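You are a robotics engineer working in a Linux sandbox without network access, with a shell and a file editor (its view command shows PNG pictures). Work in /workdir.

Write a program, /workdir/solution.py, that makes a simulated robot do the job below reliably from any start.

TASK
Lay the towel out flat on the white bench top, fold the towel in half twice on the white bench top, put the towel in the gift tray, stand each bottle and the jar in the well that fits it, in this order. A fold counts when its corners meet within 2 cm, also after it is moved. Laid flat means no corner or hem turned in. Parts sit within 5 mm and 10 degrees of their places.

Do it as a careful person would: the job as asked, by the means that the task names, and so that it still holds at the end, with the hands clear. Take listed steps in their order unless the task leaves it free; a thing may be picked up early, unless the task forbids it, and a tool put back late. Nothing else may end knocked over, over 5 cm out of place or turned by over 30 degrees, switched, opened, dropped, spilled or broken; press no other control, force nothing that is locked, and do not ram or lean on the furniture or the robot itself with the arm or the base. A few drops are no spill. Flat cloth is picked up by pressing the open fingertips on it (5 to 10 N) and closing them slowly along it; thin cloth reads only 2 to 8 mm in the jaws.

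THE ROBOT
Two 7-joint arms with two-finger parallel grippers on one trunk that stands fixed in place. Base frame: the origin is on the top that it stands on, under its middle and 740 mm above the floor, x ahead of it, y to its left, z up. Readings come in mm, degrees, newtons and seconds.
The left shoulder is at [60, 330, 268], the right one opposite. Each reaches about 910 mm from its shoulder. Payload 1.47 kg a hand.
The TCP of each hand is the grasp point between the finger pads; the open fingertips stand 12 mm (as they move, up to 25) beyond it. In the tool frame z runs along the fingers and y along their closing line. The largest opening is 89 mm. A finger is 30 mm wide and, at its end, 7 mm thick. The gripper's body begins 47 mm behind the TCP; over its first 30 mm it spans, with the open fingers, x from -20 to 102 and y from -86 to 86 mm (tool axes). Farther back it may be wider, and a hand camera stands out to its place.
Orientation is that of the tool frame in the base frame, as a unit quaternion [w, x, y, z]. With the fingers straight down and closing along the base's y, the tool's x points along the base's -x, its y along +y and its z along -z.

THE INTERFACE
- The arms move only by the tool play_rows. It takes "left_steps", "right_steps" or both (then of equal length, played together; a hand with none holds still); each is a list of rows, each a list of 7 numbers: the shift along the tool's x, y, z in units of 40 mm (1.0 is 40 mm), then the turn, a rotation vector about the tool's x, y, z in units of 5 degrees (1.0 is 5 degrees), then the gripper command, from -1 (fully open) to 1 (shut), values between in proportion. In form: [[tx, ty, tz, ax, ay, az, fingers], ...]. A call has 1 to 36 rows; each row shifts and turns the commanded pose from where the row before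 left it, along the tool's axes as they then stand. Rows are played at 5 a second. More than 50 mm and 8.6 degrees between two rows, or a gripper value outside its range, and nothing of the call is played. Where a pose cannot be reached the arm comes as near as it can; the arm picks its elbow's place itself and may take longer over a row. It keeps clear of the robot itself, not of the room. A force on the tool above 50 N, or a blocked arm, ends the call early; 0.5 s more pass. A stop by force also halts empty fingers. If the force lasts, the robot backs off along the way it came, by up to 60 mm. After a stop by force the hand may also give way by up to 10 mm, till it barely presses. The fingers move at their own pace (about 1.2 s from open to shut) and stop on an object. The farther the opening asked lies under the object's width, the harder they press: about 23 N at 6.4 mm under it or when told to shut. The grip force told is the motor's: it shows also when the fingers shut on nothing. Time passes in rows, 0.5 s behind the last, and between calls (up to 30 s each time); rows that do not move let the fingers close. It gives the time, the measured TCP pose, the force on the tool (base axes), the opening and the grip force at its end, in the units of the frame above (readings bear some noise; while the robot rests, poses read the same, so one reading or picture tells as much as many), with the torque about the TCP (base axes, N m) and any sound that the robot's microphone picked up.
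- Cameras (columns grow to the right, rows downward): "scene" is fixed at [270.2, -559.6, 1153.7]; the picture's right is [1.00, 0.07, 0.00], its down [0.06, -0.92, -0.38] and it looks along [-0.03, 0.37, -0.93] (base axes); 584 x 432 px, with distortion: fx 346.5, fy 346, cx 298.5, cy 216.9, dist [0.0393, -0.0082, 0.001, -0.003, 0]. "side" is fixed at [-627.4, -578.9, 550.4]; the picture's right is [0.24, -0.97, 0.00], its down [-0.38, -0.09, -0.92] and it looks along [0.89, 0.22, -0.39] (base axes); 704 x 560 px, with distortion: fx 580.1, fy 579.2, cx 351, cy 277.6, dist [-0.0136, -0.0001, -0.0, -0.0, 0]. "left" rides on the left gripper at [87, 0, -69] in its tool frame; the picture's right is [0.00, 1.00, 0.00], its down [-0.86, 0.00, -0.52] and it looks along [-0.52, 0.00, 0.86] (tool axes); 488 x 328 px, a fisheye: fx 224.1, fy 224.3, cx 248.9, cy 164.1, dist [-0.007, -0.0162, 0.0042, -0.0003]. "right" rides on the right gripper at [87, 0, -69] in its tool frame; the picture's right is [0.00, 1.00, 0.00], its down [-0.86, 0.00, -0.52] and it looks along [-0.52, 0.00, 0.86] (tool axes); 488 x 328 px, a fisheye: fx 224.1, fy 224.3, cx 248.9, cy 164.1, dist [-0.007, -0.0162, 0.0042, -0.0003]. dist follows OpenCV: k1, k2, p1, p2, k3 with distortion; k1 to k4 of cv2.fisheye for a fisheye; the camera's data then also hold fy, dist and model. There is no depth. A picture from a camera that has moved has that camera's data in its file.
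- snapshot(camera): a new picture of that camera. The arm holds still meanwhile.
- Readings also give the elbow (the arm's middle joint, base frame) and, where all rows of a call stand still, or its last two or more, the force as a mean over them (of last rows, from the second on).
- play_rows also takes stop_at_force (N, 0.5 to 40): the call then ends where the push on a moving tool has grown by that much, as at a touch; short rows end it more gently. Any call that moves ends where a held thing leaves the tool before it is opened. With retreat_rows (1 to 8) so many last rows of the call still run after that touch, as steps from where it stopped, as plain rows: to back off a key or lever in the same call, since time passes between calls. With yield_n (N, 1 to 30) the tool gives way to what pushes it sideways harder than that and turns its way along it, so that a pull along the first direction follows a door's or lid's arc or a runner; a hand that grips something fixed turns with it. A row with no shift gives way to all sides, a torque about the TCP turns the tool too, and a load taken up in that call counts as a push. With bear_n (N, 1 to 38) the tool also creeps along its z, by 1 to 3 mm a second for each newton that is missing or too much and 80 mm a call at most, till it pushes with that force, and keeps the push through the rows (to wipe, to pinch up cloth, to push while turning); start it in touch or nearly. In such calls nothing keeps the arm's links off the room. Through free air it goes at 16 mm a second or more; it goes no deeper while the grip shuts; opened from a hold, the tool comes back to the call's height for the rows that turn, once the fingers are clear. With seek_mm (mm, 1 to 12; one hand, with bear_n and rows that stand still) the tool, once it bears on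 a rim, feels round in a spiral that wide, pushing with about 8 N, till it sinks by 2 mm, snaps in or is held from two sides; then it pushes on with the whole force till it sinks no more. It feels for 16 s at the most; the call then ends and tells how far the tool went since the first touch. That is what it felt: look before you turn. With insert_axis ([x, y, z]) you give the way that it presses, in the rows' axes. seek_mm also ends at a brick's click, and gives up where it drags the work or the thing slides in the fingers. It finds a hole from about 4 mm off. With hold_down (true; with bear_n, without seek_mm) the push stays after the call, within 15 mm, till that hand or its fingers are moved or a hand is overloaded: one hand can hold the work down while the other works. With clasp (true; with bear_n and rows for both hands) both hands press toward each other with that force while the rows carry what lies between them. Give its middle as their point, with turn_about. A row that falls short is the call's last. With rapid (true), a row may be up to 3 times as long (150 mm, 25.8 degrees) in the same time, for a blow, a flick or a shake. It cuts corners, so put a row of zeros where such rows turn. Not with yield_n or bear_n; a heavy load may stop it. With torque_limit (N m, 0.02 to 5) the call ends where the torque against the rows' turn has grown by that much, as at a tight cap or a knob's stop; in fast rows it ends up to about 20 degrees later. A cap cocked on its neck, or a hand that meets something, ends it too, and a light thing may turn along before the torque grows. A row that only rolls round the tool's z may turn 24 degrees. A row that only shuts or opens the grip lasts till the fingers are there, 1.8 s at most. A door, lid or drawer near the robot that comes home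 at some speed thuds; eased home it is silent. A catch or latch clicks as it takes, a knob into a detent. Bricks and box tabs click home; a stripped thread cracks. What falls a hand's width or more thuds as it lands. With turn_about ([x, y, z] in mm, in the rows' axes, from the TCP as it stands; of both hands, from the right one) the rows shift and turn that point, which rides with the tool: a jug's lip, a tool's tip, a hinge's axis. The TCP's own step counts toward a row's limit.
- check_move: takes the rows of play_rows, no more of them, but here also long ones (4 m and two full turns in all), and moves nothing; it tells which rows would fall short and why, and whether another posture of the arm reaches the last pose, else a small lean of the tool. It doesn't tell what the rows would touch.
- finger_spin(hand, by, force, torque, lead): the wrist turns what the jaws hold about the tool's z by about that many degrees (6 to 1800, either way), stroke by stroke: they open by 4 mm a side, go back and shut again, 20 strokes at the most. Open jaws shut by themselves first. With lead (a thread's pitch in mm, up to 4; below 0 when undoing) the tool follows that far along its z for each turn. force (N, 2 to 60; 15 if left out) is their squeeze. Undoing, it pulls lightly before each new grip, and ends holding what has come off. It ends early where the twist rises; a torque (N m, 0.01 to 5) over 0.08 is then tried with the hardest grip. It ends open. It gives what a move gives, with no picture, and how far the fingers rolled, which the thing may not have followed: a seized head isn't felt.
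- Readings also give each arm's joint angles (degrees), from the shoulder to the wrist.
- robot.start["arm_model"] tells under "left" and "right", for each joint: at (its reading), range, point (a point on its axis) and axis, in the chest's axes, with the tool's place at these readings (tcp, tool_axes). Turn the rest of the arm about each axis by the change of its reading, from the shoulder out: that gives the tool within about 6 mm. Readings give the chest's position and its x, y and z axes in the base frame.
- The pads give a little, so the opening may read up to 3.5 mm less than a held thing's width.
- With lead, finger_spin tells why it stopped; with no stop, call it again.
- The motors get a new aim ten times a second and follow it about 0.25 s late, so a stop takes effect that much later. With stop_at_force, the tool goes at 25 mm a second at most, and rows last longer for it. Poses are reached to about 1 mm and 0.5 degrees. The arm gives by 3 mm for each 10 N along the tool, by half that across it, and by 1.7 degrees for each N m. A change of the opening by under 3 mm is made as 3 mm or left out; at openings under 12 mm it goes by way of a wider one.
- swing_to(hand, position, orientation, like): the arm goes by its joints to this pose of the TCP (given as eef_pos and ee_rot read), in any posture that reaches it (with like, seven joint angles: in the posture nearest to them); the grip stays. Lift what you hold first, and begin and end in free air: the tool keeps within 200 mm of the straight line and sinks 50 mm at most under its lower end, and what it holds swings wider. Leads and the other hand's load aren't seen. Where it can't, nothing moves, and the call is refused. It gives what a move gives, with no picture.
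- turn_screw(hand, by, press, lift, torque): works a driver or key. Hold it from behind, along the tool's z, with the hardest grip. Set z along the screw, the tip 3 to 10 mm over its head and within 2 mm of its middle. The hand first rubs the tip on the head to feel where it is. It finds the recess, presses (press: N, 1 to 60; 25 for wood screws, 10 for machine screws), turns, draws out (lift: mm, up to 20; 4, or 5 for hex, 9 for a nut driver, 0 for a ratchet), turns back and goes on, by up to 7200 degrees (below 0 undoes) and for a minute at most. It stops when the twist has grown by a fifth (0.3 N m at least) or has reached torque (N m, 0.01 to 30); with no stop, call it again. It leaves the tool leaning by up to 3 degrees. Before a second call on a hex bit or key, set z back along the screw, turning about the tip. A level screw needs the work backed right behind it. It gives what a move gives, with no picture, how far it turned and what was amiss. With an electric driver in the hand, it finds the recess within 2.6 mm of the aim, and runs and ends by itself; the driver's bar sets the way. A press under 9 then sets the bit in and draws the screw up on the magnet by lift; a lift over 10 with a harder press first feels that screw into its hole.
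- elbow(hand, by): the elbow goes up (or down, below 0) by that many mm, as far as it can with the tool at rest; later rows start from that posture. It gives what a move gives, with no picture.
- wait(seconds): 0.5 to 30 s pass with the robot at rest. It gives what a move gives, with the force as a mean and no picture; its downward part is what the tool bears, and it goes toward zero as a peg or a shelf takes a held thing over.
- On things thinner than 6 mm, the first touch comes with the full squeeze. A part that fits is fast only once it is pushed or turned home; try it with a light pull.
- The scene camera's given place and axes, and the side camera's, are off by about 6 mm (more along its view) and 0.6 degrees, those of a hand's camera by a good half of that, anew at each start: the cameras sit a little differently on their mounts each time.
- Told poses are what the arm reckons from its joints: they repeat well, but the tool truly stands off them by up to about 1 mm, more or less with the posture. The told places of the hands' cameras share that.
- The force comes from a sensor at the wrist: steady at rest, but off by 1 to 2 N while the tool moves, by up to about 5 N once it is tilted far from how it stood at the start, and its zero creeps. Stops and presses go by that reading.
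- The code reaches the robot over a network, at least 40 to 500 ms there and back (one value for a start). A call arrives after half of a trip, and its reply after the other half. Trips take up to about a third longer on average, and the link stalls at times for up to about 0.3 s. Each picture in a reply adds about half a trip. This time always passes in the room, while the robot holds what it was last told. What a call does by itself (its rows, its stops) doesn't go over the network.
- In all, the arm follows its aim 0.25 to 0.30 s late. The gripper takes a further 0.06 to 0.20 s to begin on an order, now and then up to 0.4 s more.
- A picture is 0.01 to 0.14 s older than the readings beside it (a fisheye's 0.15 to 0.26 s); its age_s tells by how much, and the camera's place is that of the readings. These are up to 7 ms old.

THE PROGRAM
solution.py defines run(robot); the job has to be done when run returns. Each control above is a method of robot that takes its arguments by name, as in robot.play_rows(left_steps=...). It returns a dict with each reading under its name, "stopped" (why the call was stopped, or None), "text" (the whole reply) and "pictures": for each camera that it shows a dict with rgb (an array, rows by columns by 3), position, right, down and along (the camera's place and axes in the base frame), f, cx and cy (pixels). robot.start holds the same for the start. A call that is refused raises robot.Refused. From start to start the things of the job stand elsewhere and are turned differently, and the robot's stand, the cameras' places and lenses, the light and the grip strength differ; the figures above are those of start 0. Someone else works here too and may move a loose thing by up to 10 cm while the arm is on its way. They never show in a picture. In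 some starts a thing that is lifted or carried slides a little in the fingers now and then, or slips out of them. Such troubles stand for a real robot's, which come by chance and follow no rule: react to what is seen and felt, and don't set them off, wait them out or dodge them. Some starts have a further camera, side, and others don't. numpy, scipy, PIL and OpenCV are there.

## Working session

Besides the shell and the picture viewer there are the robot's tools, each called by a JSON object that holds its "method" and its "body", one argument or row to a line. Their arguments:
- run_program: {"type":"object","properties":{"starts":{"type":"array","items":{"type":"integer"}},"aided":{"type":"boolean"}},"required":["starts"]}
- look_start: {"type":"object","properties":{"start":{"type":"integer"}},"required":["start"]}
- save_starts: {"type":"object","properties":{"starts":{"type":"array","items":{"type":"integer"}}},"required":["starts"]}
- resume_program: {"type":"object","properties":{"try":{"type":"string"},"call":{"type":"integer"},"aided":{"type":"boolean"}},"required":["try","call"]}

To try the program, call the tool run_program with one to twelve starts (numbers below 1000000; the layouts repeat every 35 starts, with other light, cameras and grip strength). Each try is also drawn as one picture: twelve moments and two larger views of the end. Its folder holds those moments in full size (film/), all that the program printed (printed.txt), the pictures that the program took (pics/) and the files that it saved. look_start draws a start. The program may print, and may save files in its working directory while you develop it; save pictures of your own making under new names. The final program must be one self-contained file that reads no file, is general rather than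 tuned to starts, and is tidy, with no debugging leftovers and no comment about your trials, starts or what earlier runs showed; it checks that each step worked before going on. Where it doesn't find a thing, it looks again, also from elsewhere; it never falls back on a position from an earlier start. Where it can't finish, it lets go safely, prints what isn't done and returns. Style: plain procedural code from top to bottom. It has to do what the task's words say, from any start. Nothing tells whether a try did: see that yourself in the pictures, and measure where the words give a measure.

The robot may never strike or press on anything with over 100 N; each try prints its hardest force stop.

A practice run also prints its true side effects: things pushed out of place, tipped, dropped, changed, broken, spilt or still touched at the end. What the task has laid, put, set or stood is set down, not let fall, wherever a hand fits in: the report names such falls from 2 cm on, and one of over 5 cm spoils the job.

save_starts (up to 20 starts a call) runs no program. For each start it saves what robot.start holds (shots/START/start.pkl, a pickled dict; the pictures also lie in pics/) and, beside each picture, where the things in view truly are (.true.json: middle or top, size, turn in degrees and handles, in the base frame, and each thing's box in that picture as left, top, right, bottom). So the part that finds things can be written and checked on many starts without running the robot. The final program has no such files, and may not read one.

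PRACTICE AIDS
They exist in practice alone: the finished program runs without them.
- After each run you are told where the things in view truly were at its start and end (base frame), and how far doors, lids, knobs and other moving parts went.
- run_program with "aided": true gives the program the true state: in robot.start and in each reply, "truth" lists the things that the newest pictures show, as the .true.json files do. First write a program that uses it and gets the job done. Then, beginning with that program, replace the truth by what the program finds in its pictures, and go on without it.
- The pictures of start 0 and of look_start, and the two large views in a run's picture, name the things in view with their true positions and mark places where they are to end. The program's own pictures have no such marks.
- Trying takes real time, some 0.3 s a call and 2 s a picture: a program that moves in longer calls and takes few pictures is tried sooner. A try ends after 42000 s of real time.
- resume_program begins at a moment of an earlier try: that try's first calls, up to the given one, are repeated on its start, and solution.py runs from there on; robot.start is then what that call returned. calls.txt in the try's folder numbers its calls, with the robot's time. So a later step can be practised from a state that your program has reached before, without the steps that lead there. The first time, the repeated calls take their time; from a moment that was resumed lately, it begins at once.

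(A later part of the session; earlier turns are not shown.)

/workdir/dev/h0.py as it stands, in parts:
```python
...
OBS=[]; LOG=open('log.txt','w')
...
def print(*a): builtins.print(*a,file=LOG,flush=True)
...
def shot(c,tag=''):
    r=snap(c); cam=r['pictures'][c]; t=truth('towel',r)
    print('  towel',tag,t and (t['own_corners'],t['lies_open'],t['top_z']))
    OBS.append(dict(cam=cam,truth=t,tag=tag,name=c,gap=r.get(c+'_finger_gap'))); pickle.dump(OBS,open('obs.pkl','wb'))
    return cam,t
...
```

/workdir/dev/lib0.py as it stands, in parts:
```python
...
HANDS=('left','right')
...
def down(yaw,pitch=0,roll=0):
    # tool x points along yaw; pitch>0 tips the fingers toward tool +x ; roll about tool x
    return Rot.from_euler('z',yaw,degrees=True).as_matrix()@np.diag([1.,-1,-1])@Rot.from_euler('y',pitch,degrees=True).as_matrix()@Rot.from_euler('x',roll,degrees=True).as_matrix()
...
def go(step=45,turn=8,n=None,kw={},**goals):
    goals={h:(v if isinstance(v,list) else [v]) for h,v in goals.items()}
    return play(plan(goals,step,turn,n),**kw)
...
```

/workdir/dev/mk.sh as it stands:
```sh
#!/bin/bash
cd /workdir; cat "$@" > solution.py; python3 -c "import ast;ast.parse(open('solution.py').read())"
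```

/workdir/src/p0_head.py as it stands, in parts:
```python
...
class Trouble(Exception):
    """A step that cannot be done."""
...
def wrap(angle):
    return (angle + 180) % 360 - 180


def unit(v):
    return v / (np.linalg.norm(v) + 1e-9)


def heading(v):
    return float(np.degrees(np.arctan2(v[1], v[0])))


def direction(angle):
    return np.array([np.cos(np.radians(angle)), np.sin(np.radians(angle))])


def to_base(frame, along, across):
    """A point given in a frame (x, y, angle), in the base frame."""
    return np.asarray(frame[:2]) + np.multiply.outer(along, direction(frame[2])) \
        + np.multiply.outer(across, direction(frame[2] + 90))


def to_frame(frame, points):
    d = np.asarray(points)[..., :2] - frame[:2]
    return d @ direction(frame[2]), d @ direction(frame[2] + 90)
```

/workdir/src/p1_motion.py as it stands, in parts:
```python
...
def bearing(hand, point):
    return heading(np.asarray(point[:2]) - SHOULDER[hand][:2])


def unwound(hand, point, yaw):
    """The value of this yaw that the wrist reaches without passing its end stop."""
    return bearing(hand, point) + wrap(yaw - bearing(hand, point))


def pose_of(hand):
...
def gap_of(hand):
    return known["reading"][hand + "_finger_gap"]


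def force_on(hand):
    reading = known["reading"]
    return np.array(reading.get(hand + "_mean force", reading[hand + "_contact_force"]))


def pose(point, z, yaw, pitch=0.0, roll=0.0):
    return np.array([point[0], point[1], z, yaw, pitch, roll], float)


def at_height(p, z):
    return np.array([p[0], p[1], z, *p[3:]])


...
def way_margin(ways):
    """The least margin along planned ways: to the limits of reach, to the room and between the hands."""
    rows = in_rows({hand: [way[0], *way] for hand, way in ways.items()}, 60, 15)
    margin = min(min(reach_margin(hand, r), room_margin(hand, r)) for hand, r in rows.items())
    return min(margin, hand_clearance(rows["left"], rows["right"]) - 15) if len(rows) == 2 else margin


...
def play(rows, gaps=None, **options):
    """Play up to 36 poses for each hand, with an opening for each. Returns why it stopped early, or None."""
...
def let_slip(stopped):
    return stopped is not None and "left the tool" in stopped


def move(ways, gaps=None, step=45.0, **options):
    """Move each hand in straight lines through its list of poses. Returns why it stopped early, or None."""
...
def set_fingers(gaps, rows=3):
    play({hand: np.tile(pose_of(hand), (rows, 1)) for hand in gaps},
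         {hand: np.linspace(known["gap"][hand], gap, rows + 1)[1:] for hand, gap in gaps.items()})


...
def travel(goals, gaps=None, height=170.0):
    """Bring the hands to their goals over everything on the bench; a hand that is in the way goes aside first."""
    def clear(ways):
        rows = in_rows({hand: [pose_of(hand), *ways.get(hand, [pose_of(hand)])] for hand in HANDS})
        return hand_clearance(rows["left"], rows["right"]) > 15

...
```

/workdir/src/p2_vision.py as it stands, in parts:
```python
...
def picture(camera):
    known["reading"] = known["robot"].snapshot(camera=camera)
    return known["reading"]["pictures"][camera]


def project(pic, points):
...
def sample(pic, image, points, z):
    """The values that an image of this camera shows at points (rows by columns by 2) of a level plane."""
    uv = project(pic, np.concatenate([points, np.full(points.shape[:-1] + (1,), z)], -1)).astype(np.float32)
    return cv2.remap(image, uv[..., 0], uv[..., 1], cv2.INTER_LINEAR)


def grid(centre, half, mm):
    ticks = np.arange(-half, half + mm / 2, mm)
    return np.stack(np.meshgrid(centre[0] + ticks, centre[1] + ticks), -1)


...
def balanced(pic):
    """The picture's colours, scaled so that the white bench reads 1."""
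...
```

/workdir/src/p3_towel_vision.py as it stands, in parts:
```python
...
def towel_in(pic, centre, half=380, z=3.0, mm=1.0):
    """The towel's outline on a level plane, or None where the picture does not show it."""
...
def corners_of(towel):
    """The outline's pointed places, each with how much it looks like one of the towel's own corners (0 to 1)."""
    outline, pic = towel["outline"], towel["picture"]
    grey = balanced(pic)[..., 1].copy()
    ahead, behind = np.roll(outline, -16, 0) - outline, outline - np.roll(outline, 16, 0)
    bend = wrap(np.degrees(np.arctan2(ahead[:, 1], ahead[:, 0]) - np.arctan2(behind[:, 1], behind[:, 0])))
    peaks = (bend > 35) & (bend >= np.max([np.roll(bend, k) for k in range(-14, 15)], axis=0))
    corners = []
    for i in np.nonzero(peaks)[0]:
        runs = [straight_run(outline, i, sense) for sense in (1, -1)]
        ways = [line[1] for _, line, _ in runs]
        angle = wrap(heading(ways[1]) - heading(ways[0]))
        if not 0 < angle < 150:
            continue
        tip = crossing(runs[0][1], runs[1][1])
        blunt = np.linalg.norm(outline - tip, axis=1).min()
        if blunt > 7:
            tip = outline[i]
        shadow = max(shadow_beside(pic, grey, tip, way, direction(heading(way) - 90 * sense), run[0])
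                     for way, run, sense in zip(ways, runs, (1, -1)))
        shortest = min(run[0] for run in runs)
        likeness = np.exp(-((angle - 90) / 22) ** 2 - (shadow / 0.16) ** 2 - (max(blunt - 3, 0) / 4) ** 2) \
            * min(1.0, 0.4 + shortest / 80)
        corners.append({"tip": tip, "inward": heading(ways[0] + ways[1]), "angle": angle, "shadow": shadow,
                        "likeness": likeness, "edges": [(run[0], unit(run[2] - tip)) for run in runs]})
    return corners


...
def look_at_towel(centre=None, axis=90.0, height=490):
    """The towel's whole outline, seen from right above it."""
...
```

```bash
cd /workdir; sed -i 's|- (shadow / 0.16) \*\* 2 - (max|- (max(shadow - 0.1, 0) / 0.08) ** 2 - (max|' src/p3_towel_vision.py
cat > src/p5_flatten.py <<'E'
# ---------------------------------------------------------------- laying the towel flat

TOUCH_Z = 28.0      # height of the TCP when the shut fingertips rest on one layer of cloth
TIP_INSET = 16.0    # how far inside a corner the middle of the jaws is set
PINCH_GAP = 46.0


def bench_margin(points):
    """How far these points are inside the free part of the bench, which lies left of the tray."""
    along, across = to_frame(known["bench"], points)
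    columns = [np.linalg.norm(points - SHOULDER[hand][:2], axis=-1).min() - 70 for hand in HANDS]
    return min((BENCH_SIZE[0] / 2 - abs(along)).min(), (BENCH_SIZE[1] / 2 - abs(across)).min(), *columns,
               (to_frame(known["tray"], points)[1] - TRAY_SIZE[1] / 2).min(), np.linalg.norm(points, axis=-1).min() - 80)


def place_for(width, depth):
    """A frame for a cloth of this size, with room round it and each half within one hand's reach."""
    if (width, depth) not in known["places"]:
        best = (-np.inf, None)
        along, across = np.array([1, 1, -1, -1]) * depth / 2, np.array([1, -1, 1, -1]) * width / 2
        for x, y, angle in itertools.product(range(340, 501, 20), range(-100, 301, 20), range(-45, 46, 15)):
            frame = np.array([x, y, angle], float)
            corners = to_base(frame, along, across)
            margin = bench_margin(corners) - 20
            for hand, own in (("left", corners[0::2]), ("right", corners[1::2])):
                radii = np.linalg.norm(own - SHOULDER[hand][:2], axis=1)
                margin = min(margin, radii.min() - 210, 690 - radii.max())
            margin = min(margin, BENCH_SIZE[0] / 2 - 60 - to_frame(known["bench"], corners)[0].max())
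            score = min(margin, 40) - 0.3 * abs(angle) - 0.05 * np.hypot(x - 410, y)
            best = max(best, (score, frame), key=lambda entry: entry[0])
        known["places"][width, depth] = best[1]
    return known["places"][width, depth]


def pinch(grips, gap=PINCH_GAP, force=7):
    """Press the open fingertips on the cloth at these poses and close them slowly. True if each hand has cloth."""
    travel({hand: at_height(p, 130) for hand, p in grips.items()}, {hand: gap for hand in grips}, 130)
    go({hand: [at_height(p, 60)] for hand, p in grips.items()})
    move({hand: [p] for hand, p in grips.items()}, step=14)
    openings = np.concatenate([np.full(4, gap), np.linspace(gap, 0, 10), np.zeros(2)])
    for _ in range(3):
        stopped = play({hand: np.tile(pose_of(hand), (len(openings), 1)) for hand in grips},
                       {hand: openings for hand in grips}, bear_n=force)
        if not let_slip(stopped):
            break
        openings = np.concatenate([np.linspace(max(gap_of(hand) for hand in grips), 0, 8), np.zeros(2)])
    go({hand: [at_height(pose_of(hand), pose_of(hand)[2] + 25)] for hand in grips})
    return holding(grips)


def holding(hands):
    return all(gap_of(hand) > 1.2 for hand in hands)


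def let_go(hands, gap=PINCH_GAP):
    """Open the fingers where they are and lift them clear."""
    set_fingers({hand: gap for hand in hands}, 4)
    go({hand: [at_height(pose_of(hand), pose_of(hand)[2] + 30), at_height(pose_of(hand), 150)] for hand in hands})


def put_down(hands):
    """Lower whatever cloth the hands still have onto the bench and let it go."""
    if any(holding([hand]) for hand in hands):
        go({hand: [at_height(pose_of(hand), 100)] for hand in hands})
        move({hand: [at_height(pose_of(hand), TOUCH_Z + 8)] for hand in hands}, step=12, stop_at_force=5)
    let_go(hands)


def tip_grips(hand, corner):
    """The two poses that take a corner with one finger on the bench before its tip and one on the cloth."""
    point = corner["tip"] + TIP_INSET * direction(corner["inward"])
    return [pose(point, TOUCH_Z + 5, unwound(hand, point, corner["inward"] + turn)) for turn in (90, -90)]


def grip_margin(hand, grip):
    over_tray = to_frame(known["tray"], grip)[1] - TRAY_SIZE[1] / 2 - 30
    return min(way_margin({hand: [grip, at_height(grip, 130)]}), over_tray)


def plan_one_hand(corner):
    """The best way for one hand to hang the towel from this corner and draw it out across the bench."""
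    frame = place_for(540, 200)
    plans = []
    for hand in HANDS:
        for grip in tip_grips(hand, corner):
            sign = SIDE[hand]
            start = to_base(frame, 0, 270 * sign)
            start = SHOULDER[hand][:2] + min(400, np.linalg.norm(start - SHOULDER[hand][:2])) \
                * direction(bearing(hand, start))
            for length in (270, 230, 190, 150):
                end = to_base(frame, 0, -length * sign)
                yaw = unwound(hand, end, frame[2] + 90 * sign + wrap(grip[3] - corner["inward"]))
                way = [at_height(grip, 200), pose(start, 575, yaw), pose(start + 0.08 * (end - start), 565, yaw),
                       pose(start + 0.9 * (end - start), 70, yaw), pose(end, TOUCH_Z + 5, yaw)]
                margin = min(grip_margin(hand, grip), way_margin({hand: way}))
                plans.append((min(margin, 10) + length / 50 - abs(yaw - grip[3]) / 100, margin, hand, grip, way))
    return max(plans, key=lambda plan: plan[0])[1:]


def spread_with_one_hand(hand, grip, way):
    """Hang the towel from one point and draw it out. Returns where it lies then, if it was held to the end."""
    if not pinch({hand: grip}):
        return let_go([hand])
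    go({hand: way[:2]})
    shake = [at_height(way[1], way[1][2] - drop) for drop in (45, 90, 45, 0, 45, 90, 45, 0, 0, 0, 0)]
    go({hand: shake}, step=49)
    go({hand: way[2:]})
    kept = holding([hand])
    let_go([hand])
    if kept:
        drawn = way[-1][:2] - way[1][:2]
        return {"centre": way[-1][:2] - 230 * unit(drawn), "axis": heading(drawn), "held": [way[-1][:2]], "span": 0}


def side_by_side(frame, along, span, z, yaws):
    """Poses of both hands, span apart across a frame."""
    return {hand: pose(to_base(frame, along, SIDE[hand] * span / 2), z, frame[2] + yaws[hand]) for hand in HANDS}


def joined(steps):
    return {hand: [step[hand] for step in steps] for hand in steps[0]}


def laying_way(frame, span, depth, trail, yaws):
    """Both hands come down at a slant, so that the hanging cloth is drawn out toward the side trail of them."""
    first, last = trail * (depth / 2 + 35), -trail * (depth / 2 - 11)
    return joined([side_by_side(frame, first + part * (last - first), span, z, yaws)
                   for part, z in ((0, depth + 45), (0.1, depth + 25), (0.88, 55), (1, TOUCH_Z + 5))])


def plan_two_hands(a, b):
    """The best way for two hands to take these corners and hold them up side by side, or None."""
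    frame = place_for(TOWEL_LONG, TOWEL_SHORT)
    plans = []
    for corners in ({"left": a, "right": b}, {"left": b, "right": a}):
        line = heading(corners["left"]["tip"] - corners["right"]["tip"])
        if abs(wrap(line - 90)) > 105:
            continue
        turn = wrap(frame[2] + 90 - line)
        leans = {hand: wrap(corners[hand]["inward"] - line - 90 - 90 * SIDE[hand]) for hand in HANDS}
        for pair in itertools.product(*(tip_grips(hand, corners[hand]) for hand in HANDS)):
            grips = dict(zip(HANDS, pair))
            span = np.linalg.norm(pair[0][:2] - pair[1][:2])
            middle = (pair[0][:2] + pair[1][:2]) / 2
            yaws = {hand: grips[hand][3] + turn - frame[2] + np.clip(leans[hand], -45, 45) - leans[hand]
                    for hand in HANDS}
            steps = []
            for part in (0.25, 0.5, 0.75, 1):
                here = np.array([*(middle + part * (to_base(frame, -100, 0) - middle)), line - 90 + part * turn])
                steps.append(side_by_side(here, 0, span - 10, 30 + 460 * min(1, 0.15 + part), yaws))
                for hand in HANDS:
                    steps[-1][hand][3] = grips[hand][3] + part * (frame[2] + yaws[hand] - grips[hand][3])
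            lift = joined(steps)
            margin = min(way_margin({hand: [grips[hand], *lift[hand]] for hand in HANDS}),
                         *(grip_margin(hand, grips[hand]) for hand in HANDS))
            laid = max(way_margin(laying_way(frame, 410, TOWEL_SHORT, trail, yaws)) for trail in (1, -1))
            trail = 1 if leans["left"] > leans["right"] else -1
            plans.append((min(margin, 25) + min(laid, 25) - abs(turn) / 20, margin, grips, lift, yaws, trail))
    best = max(plans, key=lambda plan: plan[0], default=None)
    return best[2:] if best and best[1] > 0 else None


def pull_taut(frame, along, z, yaws):
    """Move the hands apart until the cloth between them is taut. Returns how far apart they are then."""
    def tension():
        return (force_on("right") - force_on("left"))[:2] @ direction(frame[2] + 90) / 2

    known["reading"] = known["robot"].wait(seconds=0.5)
    slack = tension()
    for _ in range(4):
        stopped = move(joined([side_by_side(frame, along, 505, z, yaws)]), step=10, stop_at_force=2.0)
        known["reading"] = known["robot"].wait(seconds=0.5)
        if not stopped or not holding(HANDS) or tension() - slack > 0.7:
            break
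    span = np.linalg.norm(pose_of("left")[:2] - pose_of("right")[:2])
    return span - 4 - 4 * max(tension() - slack, 0)


def spread_with_two_hands(grips, lift, yaws, trail):
    """Hang the towel taut between two points and lay it down. Returns where it lies, if it was held to the end."""
    if not pinch(grips):
        return put_down(HANDS)
    go(lift)
    span = pull_taut(place_for(TOWEL_LONG, TOWEL_SHORT), -100, lift["left"][-1][2], yaws) if holding(HANDS) else 0
    if not holding(HANDS):
        return put_down(HANDS)
    size = (TOWEL_SHORT, TOWEL_LONG) if span < 320 else (TOWEL_LONG, TOWEL_SHORT) if span < 440 else (515, 250)
    frame = place_for(*size)
    ways = [laying_way(frame, span, size[1] - less, side, yaws) for less in (0, 50, 100) for side in (trail, -trail)]
    way = next((way for way in ways if way_margin(way) > -5), max(ways, key=way_margin))
    go({hand: way[hand][:1] * 3 for hand in HANDS})
    go(way)
    kept = holding(HANDS)
    let_go(HANDS)
    if kept:
        return {"centre": frame[:2], "axis": frame[2] + (90 if span > 320 else 0),
                "held": [way[hand][-1][:2] for hand in HANDS], "span": span}


def edge_between(a, b):
    """'long' or 'short' if two corners look like the ends of that edge of the towel, else None."""
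    gap = b["tip"] - a["tip"]
    length = np.linalg.norm(gap)
    aims = [max((way @ unit(gap) * sign, run) for run, way in corner["edges"]) for corner, sign in ((a, 1), (b, -1))]
    aligned = [cosine > 0.96 for cosine, _ in aims]
    seen = sum(run for cosine, run in aims if cosine > 0.96)
    if all(aligned) or seen > 0.55 * length:
        if TOWEL_SHORT + 35 < length < TOWEL_LONG + 25:
            return "long"
        if abs(length - TOWEL_SHORT) < 35:
            return "short"
    return None


def ranked_pairs(corners, last):
    """Pairs of corners, the most promising first."""
    pairs = []
    for a, b in itertools.combinations(corners, 2):
        edge = edge_between(a, b)
        length = np.linalg.norm(a["tip"] - b["tip"])
        worth = {"long": 3.0, "short": 1.2, None: 0.2 if length > TOWEL_LONG + 25 else 0.8}[edge]
        if last and last["span"] and edge != "long" and a["held"] == b["held"]:
            worth *= 0.3
        pairs.append((worth * a["trust"] * b["trust"], a, b))
    return sorted(pairs, key=lambda pair: -pair[0])


def flat_corners(towel):
    """The four corners, in order round the outline, if the towel lies flat with nothing turned in; else None."""
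    corners = [corner for corner in corners_of(towel) if abs(corner["angle"] - 90) < 25]
    if len(corners) != 4 or not towel["whole"]:
        return None
    tips = np.array([corner["tip"] for corner in corners])
    sides = np.linalg.norm(np.roll(tips, -1, 0) - tips, axis=1)
    wanted = np.roll([TOWEL_LONG, TOWEL_SHORT] * 2, int(sides[0] < sides[1]))
    shape = tips.astype(np.float32)
    astray = max(abs(cv2.pointPolygonTest(shape, tuple(point), True)) for point in towel["outline"][::5])
    flat = abs(sides - wanted).max() < 15 and astray < 12 and towel["area"] > 0.95 * TOWEL_LONG * TOWEL_SHORT
    return corners if flat else None


def spread_once(towel, last, attempt):
    """Take the best two corners, or else the best one, and spread the towel from them."""
    corners = corners_of(towel)
    for corner in corners:
        corner["held"] = bool(last) and any(np.linalg.norm(corner["tip"] - p) < 50 for p in last["held"])
        corner["trust"] = max(corner["likeness"], 0.5 * (corner["held"] and corner["angle"] < 110))
    for worth, a, b in ranked_pairs(corners, last)[:6]:
        plan = plan_two_hands(a, b) if worth > 0.06 else None
        if plan:
            return spread_with_two_hands(*plan)
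    for corner in corners:
        corner["worth"] = corner["likeness"] * (0.3 if corner["held"] else 1) + (150 - corner["angle"]) / 600
    middle = {"tip": towel["centre"], "inward": 37.0 * attempt, "worth": 0}
    for corner in sorted(corners + [middle], key=lambda c: -c["worth"]):
        margin, *plan = plan_one_hand(corner)
        if margin > 0:
            return spread_with_one_hand(*plan)
    raise Trouble("no part of the towel is within reach")


def lay_flat():
    """Spread the towel until it lies flat. Returns its corners."""
    last = None
    for attempt in range(14):
        towel = look_at_towel(last["centre"], last["axis"]) if last else look_at_towel()
        corners = flat_corners(towel)
        if corners:
            return corners
        last = spread_once(towel, last, attempt)
    raise Trouble("the towel would not lie flat")


E
cat > dev/hooks.py <<'E'
# ---- practice-only logging
import pickle, builtins, time as _time
np.set_printoptions(suppress=True,linewidth=220,precision=1)
LOG=open('log.txt','w'); OBS=[]
def log(*a): builtins.print(*a,file=LOG,flush=True)
def truth(name,r=None):
    for t in (r or known['reading']).get('truth',[]):
        if t['name']==name: return t
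def brief(h): return '%s %s gap %.1f/%.0fN'%(h[0],np.round(pose_of(h)).astype(int).tolist(),gap_of(h),known['reading'][h+'_finger_force'])
def now(): return '[c%d %.0fs]'%(known.get('calls',0),known['reading']['time'])
class Counted:
    def __init__(s,r): s.r=r; s.start=r.start; s.Refused=r.Refused
    def __getattr__(s,n):
        f=getattr(s.r,n)
        def g(**k):
            known['calls']=known.get('calls',0)+1; out=f(**k)
            if out.get('stopped') and 'as much as was asked' not in out['stopped']: log('   STOP',now(),out['stopped'][:150])
            if 'short' in out['text'] and n!='check_move': log('   SHORT',now(),[l for l in out['text'].split('\n') if 'short' in l][0][:200])
            return out
        return g
def record(cam,name,tag,**more):
    OBS.append(dict(cam=cam,truth=truth('towel'),all=known['reading'].get('truth'),tag=tag,name=name,call=known.get('calls',0),poses={h:pose_of(h) for h in HANDS},**more))
    with open('obs.pkl','ab') as f: pickle.dump(OBS[-1],f)
def tw():
    t=truth('towel'); return t and (np.int32(t['own_corners']).tolist(),t['lies_open'],t['top_z'])
def wrap_fn(name,after):
    if name not in globals(): return
    f=globals()[name]
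    def g(*a,**k):
        out=f(*a,**k); after(out,*a,**k); return out
    globals()[name]=g
def _look(out,*a,**k):
    record(out['picture'],'hand','top',centre=out['centre'])
    log(now(),'#%d look'%(len(OBS)-1),'area %.2f'%(out['area']/TOWEL_LONG/TOWEL_SHORT),out['whole'],tw())
wrap_fn('look_at_towel',_look)
def _pinch(out,grips,*a,**k):
    log(now(),' pinch',out,*[brief(h) for h in grips])
    OBS[-1]['grips']=grips
    with open('grips.pkl','ab') as f: pickle.dump((len(OBS)-1,grips),f)
wrap_fn('pinch',_pinch)
wrap_fn('pull_taut',lambda out,*a,**k: log(now(),' span %.0f'%out,*[brief(h) for h in HANDS]))
def _lg(hands,*a,**k):
    log(now(),' let_go',*[brief(h) for h in hands]); return _let_go(hands,*a,**k)
_let_go=let_go; let_go=_lg
def shot(c,tag):
    cam=picture(c); record(cam,c,tag); log(now(),'#%d'%(len(OBS)-1),tag,tw()); return cam
def begin_aided(robot):
    robot=Counted(robot); r=robot.start
    known.update(robot=robot,reading=r,gap={h:(r[h+'_finger_gap'] if r[h+'_finger_gap']>15 else 0) for h in HANDS},places={})
    b=truth('white bench top'); known['bench']=np.array([*b['top'][:2],b['yaw']+90])
    known['tray']=np.array([*to_base(known['bench'],40,-350),b['yaw']+90])
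E
cat > dev/e6.py <<'E'
def run(robot):
    begin_aided(robot)
    last=None
    for attempt in range(6):
        towel = look_at_towel(last["centre"], last["axis"]) if last else look_at_towel()
        if flat_corners(towel) or truth('towel')['lies_open']>0.97: log('FLAT',bool(flat_corners(towel))); break
        if attempt==5: break
        last = spread_once(towel, last, attempt)
E
cat > tools/obsview.py <<'E'
import sys,pickle,glob,os
exec(''.join(open(f).read() for f in sorted(glob.glob('/workdir/src/p[0-3]*.py'))))
def load(f):
    out=[]
    if not os.path.exists(f): return out
    with open(f,'rb') as h:
        while True:
            try: out.append(pickle.load(h))
            except EOFError: return out
# obsview.py out cols size tags(comma or all) rundirs[:i,j] ; each run starts a new row
if __name__=='__main__':
  out,cols,sz,tags=sys.argv[1],int(sys.argv[2]),int(sys.argv[3]),sys.argv[4].split(',')
  R=int(os.environ.get('R',290)); tiles=[]
  for d in sys.argv[5:]:
    d,_,sel=d.partition(':'); sel=[int(v) for v in sel.split(',')] if sel else None
    G=load(d+'/grips.pkl')
    for k,o in enumerate(load(d+'/obs.pkl')):
        if (tags!=['all'] and o['tag'] not in tags) or (sel and k not in sel): continue
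        cam,t=o['cam'],o['truth']
        if o['tag']!='top':
            im=cam['rgb'].copy()
            if t:
                for i,c in enumerate(t['own_corners']): cv2.putText(im,str(i),tuple(int(v) for v in project(cam,c)),0,0.5,(255,255,0),1)
            if t and cam['model']!='fisheye':
                u,v=project(cam,t['centre']); r=130; im=cv2.getRectSubPix(im,(2*r,2*r),(float(u),float(v)))
            else: im=im[:,80:408]
            im=cv2.resize(im,(sz,sz),interpolation=cv2.INTER_AREA)
        else:
            c=o['centre']; mm=2*R/sz
            im=sample(cam,balanced(cam),grid(c,R,mm),3.)[:sz,:sz]; im=np.ascontiguousarray(np.clip(im*215,0,255).astype(np.uint8).transpose(1,0,2)[::-1,::-1])
            px=lambda q:(int((c[1]+R-q[1])/mm),int((c[0]+R-q[0])/mm))
            if t:
                for i,q in enumerate(t['own_corners']): cv2.circle(im,px(q),2,(0,255,255),-1); cv2.putText(im,'%d'%i,px(q),0,0.4,(255,255,0),1)
            tw=towel_in(cam,c)
            for q in corners_of(tw) if tw else []:
                if q['likeness']>0.08: cv2.putText(im,'%d'%(q['likeness']*10),px(q['tip']-22*direction(q['inward'])+[-8,8]),0,0.4,(0,0,0),1)
            for i,g in G:
                if i==k:
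                    for h,p in g.items(): cv2.line(im,px(p[:2]+23*direction(p[3]+90)),px(p[:2]-23*direction(p[3]+90)),(0,160,0) if h=='left' else (0,0,255),2)
        cv2.putText(im,'%s #%d %s %s'%(os.path.basename(d.rstrip('/')).replace('start',''),k,o['tag'],t and t['lies_open']),(2,12),0,0.42,(0,0,255),1)
        tiles.append(im)
    while len(tiles)%cols and not os.environ.get('FLOW'): tiles.append(np.zeros((sz,sz,3),np.uint8))
  while len(tiles)%cols: tiles.append(np.zeros((sz,sz,3),np.uint8))
  cv2.imwrite(out,np.vstack([np.hstack(tiles[i:i+cols]) for i in range(0,len(tiles),cols)])[...,::-1])
E
cat > /tmp/m.py <<'E'
import pickle,glob,sys,json,time
exec(''.join(open(f).read() for f in sorted(glob.glob('/workdir/src/p*.py'))))
np.set_printoptions(suppress=True,precision=0)
for s in (16,0,7,4,13,21,9,34):
    d=pickle.load(open(f'shots/{s}/start.pkl','rb')); known.update(reading=d,places={})
    b=[t for t in json.load(open(f'shots/{s}/pics/000_scene.true.json'))['things'] if t['name']=='white bench top'][0]
    known['bench']=np.array([*b['top'][:2],b['yaw']+90]); known['tray']=np.array([*to_base(known['bench'],40,-350),b['yaw']+90])
    t0=time.time(); print(s,pose_of('left'),pose_of('right'),[place_for(*z) for z in ((440,265),(265,440),(515,250),(540,200))],round(time.time()-t0,1))
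    tw=towel_in(d['pictures']['scene'],known['bench'][:2],760,mm=2.)
    for c in corners_of(tw):
        if c['angle']<110: m,h,g,w=plan_one_hand(c); print('    ',c['tip'],round(m),h,g[3:4],w[1][:4],w[-1][:4])
E
python3 /tmp/m.py; dev/mk.sh src/p*.py dev/hooks.py dev/e6.py
```

```text
16 [ 463.   -6.  276. -180.   -0.    0.] [  68. -731.  269. -180.   -0.    0.] [array([420.,   0.,   0.]), array([400.,   0.,   0.]), array([440.,   0.,   0.]), array([420.,   0.,   0.])] 0.4
     [ 374. -145.] 21 left [13.] [420. 270. 575.   0.] [ 420. -270.   33.    0.]
     [457. -97.] 21 left [53.] [420. 270. 575.   0.] [ 420. -270.   33.    0.]
     [491. -50.] 21 left [76.] [420. 270. 575.   0.] [ 420. -270.   33.    0.]
     [500. -19.] 21 left [64.] [420. 270. 575.  -0.] [ 420. -270.   33.   -0.]
     [338.  89.] 21 right [-27.] [ 420. -270.  575.    0.] [420. 270.  33.   0.]
     [262.  95.] 21 right [33.] [ 420. -270.  575.    0.] [420. 270.  33.   0.]
0 [ 463.   -9.  275. -180.   -0.    0.] [  68. -730.  331. -180.   -0.    0.] [array([420.,   0.,   0.]), array([400.,   0.,   0.]), array([440.,  20.,   0.]), array([420.,  40.,   0.])] 0.4
     [363. 181.] 23 left [52.] [420. 310. 575.   0.] [ 420. -230.   33.    0.]
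     [392. 219.] 23 left [57.] [420. 310. 575.   0.] [ 420. -230.   33.    0.]
     [264. 382.] -19 left [166.] [420. 310. 575.   0.] [ 420. -230.   33.    0.]
     [161. 351.] -69 right [237.] [ 420. -230.  575.  180.] [420. 310.  33. 180.]
     [250. 147.] 23 left [-32.] [420. 310. 575.   0.] [ 420. -230.   33.    0.]
7 [ 390.   33.  280. -180.   -0.    0.] [ 362. -290.  351.  180.   -0.    0.] [array([460., 100.,   0.]), array([400.,   0.,   0.]), array([440., 120.,   0.]), array([400., 140.,   0.])] 0.4
     [382. 253.] 28 left [38.] [400. 410. 575.  -0.] [ 400. -130.   33.   -0.]
     [429. 301.] 28 left [71.] [400. 410. 575.  -0.] [ 400. -130.   33.   -0.]
     [445. 331.] 28 left [64.] [400. 410. 575.   0.] [ 400. -130.   33.    0.]
     [247. 466.] -25 left [208.] [400. 410. 575.   0.] [ 400. -130.   33.    0.]
4 [ 332.  208.  369. -180.    0.   -0.] [ 370. -129.  344.  180.   -0.    0.] [array([440., 200.,   0.]), array([380., 240., -30.]), array([400., 220.,   0.]), array([400., 240.,   0.])] 0.4
     [337. 233.] 11 left [12.] [400. 510. 575.   0.] [400. -30.  33.   0.]
     [435. 306.] 11 left [63.] [400. 510. 575.   0.] [400. -30.  33.   0.]
     [461. 396.] 11 left [88.] [400. 510. 575.   0.] [400. -30.  33.   0.]
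     [287. 465.] -18 left [-147.] [400. 510. 575.  -0.] [400. -30.  33.  -0.]
     [225. 416.] -75 right [185.] [360. -65. 575. 180.] [400. 390.  33. 180.]
13 [ 340.  194.  362. -180.   -0.   -0.] [538. -69. 343. 180.  -0.   0.] [array([420., 240.,   0.]), array([380., 240., -30.]), array([400., 280.,   0.]), array([400., 300.,   0.])] 0.4
     [287. 371.] 4 left [1.] [387. 561. 575.   0.] [400.  30.  33.   0.]
     [410. 451.] 4 left [64.] [387. 561. 575.  -0.] [400.  30.  33.  -0.]
     [425. 487.] 4 left [66.] [387. 561. 575.   0.] [400.  30.  33.   0.]
     [225. 630.] 4 left [216.] [387. 561. 575.   0.] [400.  30.  33.   0.]
21 [ 319.  -33.  369. -180.    0.    0.] [  68. -730.  337. -180.   -0.    0.] [array([400.,   0.,   0.]), array([340.,   0.,   0.]), array([400., 180.,   0.]), array([420.,   0.,   0.])] 0.4
     [136. -74.] 13 left [10.] [420. 270. 575.   0.] [ 420. -270.   33.    0.]
     [233. -19.] 21 left [41.] [420. 270. 575.  -0.] [ 420. -270.   33.   -0.]
     [270.  34.] 21 right [-69.] [ 420. -270.  575.    0.] [420. 270.  33.   0.]
     [236.  84.] 21 right [-63.] [ 420. -270.  575.    0.] [420. 270.  33.   0.]
     [188. 162.] 21 right [-30.] [ 420. -270.  575.    0.] [420. 270.  33.   0.]
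     [145. 178.] 2 right [-16.] [ 420. -270.  575.    0.] [420. 270.  33.   0.]
     [ 73. 170.] -19 right [25.] [ 420. -270.  575.    0.] [420. 270.  33.   0.]
9 [ 317.  -49.  376. -180.   -0.    0.] [ 362. -538.  320. -180.   -0.   -0.] [array([360., -40.,  30.]), array([ 380., -100.,   45.]), array([400.,   0.,  45.]), array([400.,   0.,  45.])] 0.4
     [232. -98.] 17 left [-158.] [ 209.  191.  575. -135.] [ 563. -163.   33. -135.]
     [296. -19.] 17 left [-97.] [ 209.  191.  575. -135.] [ 563. -163.   33. -135.]
     [290.  59.] 17 left [-39.] [ 209.  191.  575. -135.] [ 563. -163.   33. -135.]
     [225.  50.] 17 left [45.] [ 209.  191.  575. -135.] [ 563. -163.   33. -135.]
     [276.  81.] 17 left [-108.] [ 209.  191.  575. -135.] [ 563. -163.   33. -135.]
     [ 77. 117.] -3 right [12.] [ 447. -229.  575.   45.] [209. 191.  33.  45.]
     [50. 72.] -41 right [107.] [ 447. -229.  575.   45.] [209. 191.  33.  45.]
34 [ 463.  -18.  364. -180.    0.    0.] [ 192. -708.  269. -180.   -0.   -0.] [array([360.,  40.,  45.]), array([360.,  40., -45.]), array([360.,  40.,  45.]), array([340., -20.,   0.])] 0.4
     [212. 209.] 8 right [-70.] [ 340. -290.  575.    0.] [340. 250.  33.   0.]
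     [-14.  95.] -26 left [-226.] [ 340.  250.  575. -180.] [ 340. -290.   33. -180.]
```

```bash
cd /workdir && ls && wc -l src/*.py dev/*.py tools/*.py && cat src/p0_head.py src/p1_motion.py
```

```text
dev
pics
runs
shots
solution.py
src
start0
tools
view
   63 src/p0_head.py
  189 src/p1_motion.py
   80 src/p2_vision.py
  131 src/p3_towel_vision.py
  273 src/p5_flatten.py
   24 dev/e1.py
   39 dev/e2.py
   86 dev/e3.py
   22 dev/e4.py
   16 dev/e5.py
    8 dev/e6.py
   58 dev/h0.py
   51 dev/hooks.py
   81 dev/lib0.py
   17 dev/vis0.py
   20 tools/crop1.py
   11 tools/mont.py
   44 tools/obsview.py
   19 tools/summ.py
   11 tools/summ2.py
 1243 total
"""Lay a towel out flat, fold it twice, put it in the gift tray and stand two bottles and a jar in their wells.

Lengths are in mm and angles in degrees, in the base frame. A hand's pose is (x, y, z, yaw, pitch, roll): with pitch and
roll at zero the fingers point down and the tool's x, the side of its camera, points along yaw.
"""
import itertools

import cv2
import numpy as np
from scipy.spatial.transform import Rotation

HANDS = ("left", "right")
OTHER = {"left": "right", "right": "left"}
SIDE = {"left": 1, "right": -1}
SHOULDER = {"left": np.array([60.0, 330.0, 268.0]), "right": np.array([60.0, -330.0, 268.0])}
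CAMERA_ON_TOOL = np.array([87.0, 0.0, -69.0])
WIDEST = 88.8
# Balls (x, y, z, radius in the tool frame) that enclose the fingers, the body, the wrist and the camera.
HAND_BALLS = np.array([[0, 22, 0, 24], [0, -22, 0, 24], [0, 42, -60, 40], [0, -42, -60, 40], [0, 0, -115, 56],
                       [0, 0, -175, 52], [0, 0, -245, 62], [87, 0, -69, 33], [62, 0, -112, 25]], float)

BENCH_SIZE = (800.0, 1280.0)
TRAY_SIZE = (350.0, 205.0)
TRAY_HEIGHT = 26.0
TOWEL_LONG, TOWEL_SHORT = 440.0, 265.0

# What the program knows so far: the robot, its newest readings, the openings asked for and the places found.
known = {}


class Trouble(Exception):
    """A step that cannot be done."""


# ---------------------------------------------------------------- plane geometry

def wrap(angle):
    return (angle + 180) % 360 - 180


def unit(v):
    return v / (np.linalg.norm(v) + 1e-9)


def heading(v):
    return float(np.degrees(np.arctan2(v[1], v[0])))


def direction(angle):
    return np.array([np.cos(np.radians(angle)), np.sin(np.radians(angle))])


def to_base(frame, along, across):
    """A point given in a frame (x, y, angle), in the base frame."""
    return np.asarray(frame[:2]) + np.multiply.outer(along, direction(frame[2])) \
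        + np.multiply.outer(across, direction(frame[2] + 90))


def to_frame(frame, points):
    d = np.asarray(points)[..., :2] - frame[:2]
    return d @ direction(frame[2]), d @ direction(frame[2] + 90)


# ---------------------------------------------------------------- moving the arms

def tool_axes(angles):
    yaw, pitch, roll = np.moveaxis(np.asarray(angles, float), -1, 0)
    return Rotation.from_euler("ZYX", np.stack([yaw, -pitch, roll + 180], -1), degrees=True).as_matrix()


def bearing(hand, point):
    return heading(np.asarray(point[:2]) - SHOULDER[hand][:2])


def unwound(hand, point, yaw):
    """The value of this yaw that the wrist reaches without passing its end stop."""
    return bearing(hand, point) + wrap(yaw - bearing(hand, point))


def pose_of(hand):
    reading = known["reading"]
    w, x, y, z = reading[hand + "_ee_rot"]
    yaw, pitch, roll = Rotation.from_quat([x, y, z, w]).as_euler("ZYX", degrees=True)
    point = reading[hand + "_eef_pos"]
    by_joints = bearing(hand, point) + SIDE[hand] * reading[hand + "_joint angles"][6]
    return np.array([*point, by_joints + wrap(yaw - by_joints), -pitch, wrap(roll - 180)])


def gap_of(hand):
    return known["reading"][hand + "_finger_gap"]


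def force_on(hand):
    reading = known["reading"]
    return np.array(reading.get(hand + "_mean force", reading[hand + "_contact_force"]))


def pose(point, z, yaw, pitch=0.0, roll=0.0):
    return np.array([point[0], point[1], z, yaw, pitch, roll], float)


def at_height(p, z):
    return np.array([p[0], p[1], z, *p[3:]])


def balls_at(poses):
    poses = np.atleast_2d(poses)
    return poses[:, None, :3] + np.einsum("nij,bj->nbi", tool_axes(poses[:, 3:]), HAND_BALLS[:, :3])


def hand_clearance(left_poses, right_poses):
    apart = np.linalg.norm(balls_at(left_poses)[:, :, None] - balls_at(right_poses)[:, None], axis=-1)
    return (apart - HAND_BALLS[:, 3, None] - HAND_BALLS[:, 3]).min()


def reach_margin(hand, poses):
    """How far these poses are inside the arm's reach and the wrist's range."""
    poses = np.atleast_2d(poses)
    fingers = tool_axes(poses[:, 3:])[:, :, 2]
    flange = poses[:, :3] - 246.6 * fingers - SHOULDER[hand]
    along = (flange * fingers).sum(1)
    wrist = np.hypot(along, np.linalg.norm(flange - along[:, None] * fingers, axis=1) - 76)
    outward = np.degrees(np.arctan2(flange[:, 1], flange[:, 0]))
    return min((645 - wrist).min(), 3 * (wrist - 134).min(), (np.hypot(flange[:, 0], flange[:, 1]) - 140).min(),
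               3 * (168 - abs(poses[:, 3] - outward)).min())


def room_margin(hand, poses):
    """How far the hand stays from the wall behind the bench, the mast and the two arms' columns."""
    balls, radii = balls_at(poses), HAND_BALLS[:, 3]
    margin = (BENCH_SIZE[0] / 2 - to_frame(known["bench"], balls)[0] - radii).min()
    margin = min(margin, (np.hypot(balls[..., 0], balls[..., 1]) - 70 - radii).min())
    for arm in HANDS:
        thickness = np.where(balls[..., 2] < 130, 65, 75 if arm == hand else 115)
        margin = min(margin, (np.linalg.norm(balls[..., :2] - SHOULDER[arm][:2], axis=-1) - thickness - radii).min())
    return margin


def in_rows(ways, step=45.0, turn=8.0):
    """Cut each hand's list of poses into rows of limited length; the hands pass their poses together."""
    count = max(len(way) for way in ways.values())
    ways = {hand: list(way) + [way[-1]] * (count - len(way)) for hand, way in ways.items()}
    rows = {hand: [] for hand in ways}
    for k in range(1, count):
        legs = {hand: way[k] - way[k - 1] for hand, way in ways.items()}
        n = max(int(np.ceil(max(np.linalg.norm(leg[:3]) / step, np.linalg.norm(leg[3:]) / turn, 1)))
                for leg in legs.values())
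        for hand, leg in legs.items():
            rows[hand] += [ways[hand][k - 1] + leg * (i + 1) / n for i in range(n)]
    return {hand: np.array(r) for hand, r in rows.items()}


def way_margin(ways):
    """The least margin along planned ways: to the limits of reach, to the room and between the hands."""
    rows = in_rows({hand: [way[0], *way] for hand, way in ways.items()}, 60, 15)
    margin = min(min(reach_margin(hand, r), room_margin(hand, r)) for hand, r in rows.items())
    return min(margin, hand_clearance(rows["left"], rows["right"]) - 15) if len(rows) == 2 else margin


def as_steps(hand, poses, gaps):
    poses = np.vstack([pose_of(hand), poses])
    axes = tool_axes(poses[:, 3:])
    shifts = np.einsum("nji,nj->ni", axes[:-1], np.diff(poses[:, :3], axis=0)) / 40
    turns = Rotation.from_matrix(axes[:-1].transpose(0, 2, 1) @ axes[1:]).as_rotvec(degrees=True) / 5
    return np.column_stack([shifts, turns, np.clip(1 - 2 * np.asarray(gaps) / WIDEST, -1, 1)]).tolist()


def play(rows, gaps=None, **options):
    """Play up to 36 poses for each hand, with an opening for each. Returns why it stopped early, or None."""
    count = len(next(iter(rows.values())))
    left, right = (rows.get(hand, pose_of(hand)) for hand in HANDS)
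    if hand_clearance(left, right) < min(5, hand_clearance(pose_of("left"), pose_of("right")) - 2):
        raise Trouble("the hands would meet")
    gaps = {hand: np.broadcast_to((gaps or {}).get(hand, known["gap"][hand]), count) for hand in rows}
    steps = {hand + "_steps": as_steps(hand, rows[hand], gaps[hand]) for hand in rows}
    known["reading"] = known["robot"].play_rows(**steps, **options)
    known["gap"].update({hand: g[-1] for hand, g in gaps.items()})
    return known["reading"]["stopped"]


def let_slip(stopped):
    return stopped is not None and "left the tool" in stopped


def move(ways, gaps=None, step=45.0, **options):
    """Move each hand in straight lines through its list of poses. Returns why it stopped early, or None."""
    rows = in_rows({hand: [pose_of(hand), *way] for hand, way in ways.items()}, step)
    while len(next(iter(rows.values()))):
        stopped = play({hand: r[:36] for hand, r in rows.items()}, gaps, **options)
        if stopped:
            return stopped
        rows = {hand: r[36:] for hand, r in rows.items()}
    return None


def go(ways, gaps=None, step=45.0):
    """Move through free air to the end, even if the fingers feel something leave them."""
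    stopped = move(ways, gaps, step)
    for _ in range(3):
        if let_slip(stopped):
            stopped = move({hand: rest_of(way, pose_of(hand)) for hand, way in ways.items()}, gaps, step)
    if stopped:
        raise Trouble("an arm was stopped: " + stopped)


def rest_of(way, now):
    """The poses of a way that still lie ahead."""
    for k in range(1, len(way)):
        a, b = way[k - 1][:3], way[k][:3]
        if np.linalg.norm(now[:3] - a) + np.linalg.norm(b - now[:3]) < np.linalg.norm(b - a) + 3:
            return way[k:]
    return way


def set_fingers(gaps, rows=3):
    play({hand: np.tile(pose_of(hand), (rows, 1)) for hand in gaps},
         {hand: np.linspace(known["gap"][hand], gap, rows + 1)[1:] for hand, gap in gaps.items()})


def way_to(hand, goal, height):
    """Up to a safe height, across, round the arm's own column if need be, and down to the goal."""
    now, column = pose_of(hand), SHOULDER[hand][:2]
    first, last = at_height(now, max(now[2], height)), at_height(goal, max(goal[2], height))
    middle = (first + last) / 2
    least = min(300, (np.linalg.norm(first[:2] - column) + np.linalg.norm(last[:2] - column)) / 2 + 40)
    if np.linalg.norm(middle[:2] - column) < least - 45:
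        middle[:2] = column + least * direction((bearing(hand, first) + bearing(hand, last)) / 2)
    return [first, middle, last, goal]


def parked(hand):
    return pose(SHOULDER[hand][:2] + 290 * direction(12 * SIDE[hand]), 380, 12 * SIDE[hand])


def travel(goals, gaps=None, height=170.0):
    """Bring the hands to their goals over everything on the bench; a hand that is in the way goes aside first."""
    def clear(ways):
        rows = in_rows({hand: [pose_of(hand), *ways.get(hand, [pose_of(hand)])] for hand in HANDS})
        return hand_clearance(rows["left"], rows["right"]) > 15

    def ways_to(some):
        return {hand: way_to(hand, goal, height) for hand, goal in some.items()}

    if clear(ways_to(goals)):
        return go(ways_to(goals), gaps)
    for hand in HANDS:
        aside = ways_to({hand: parked(hand)})
        if clear(aside):
            go(aside)
    go(ways_to(goals), gaps)
```

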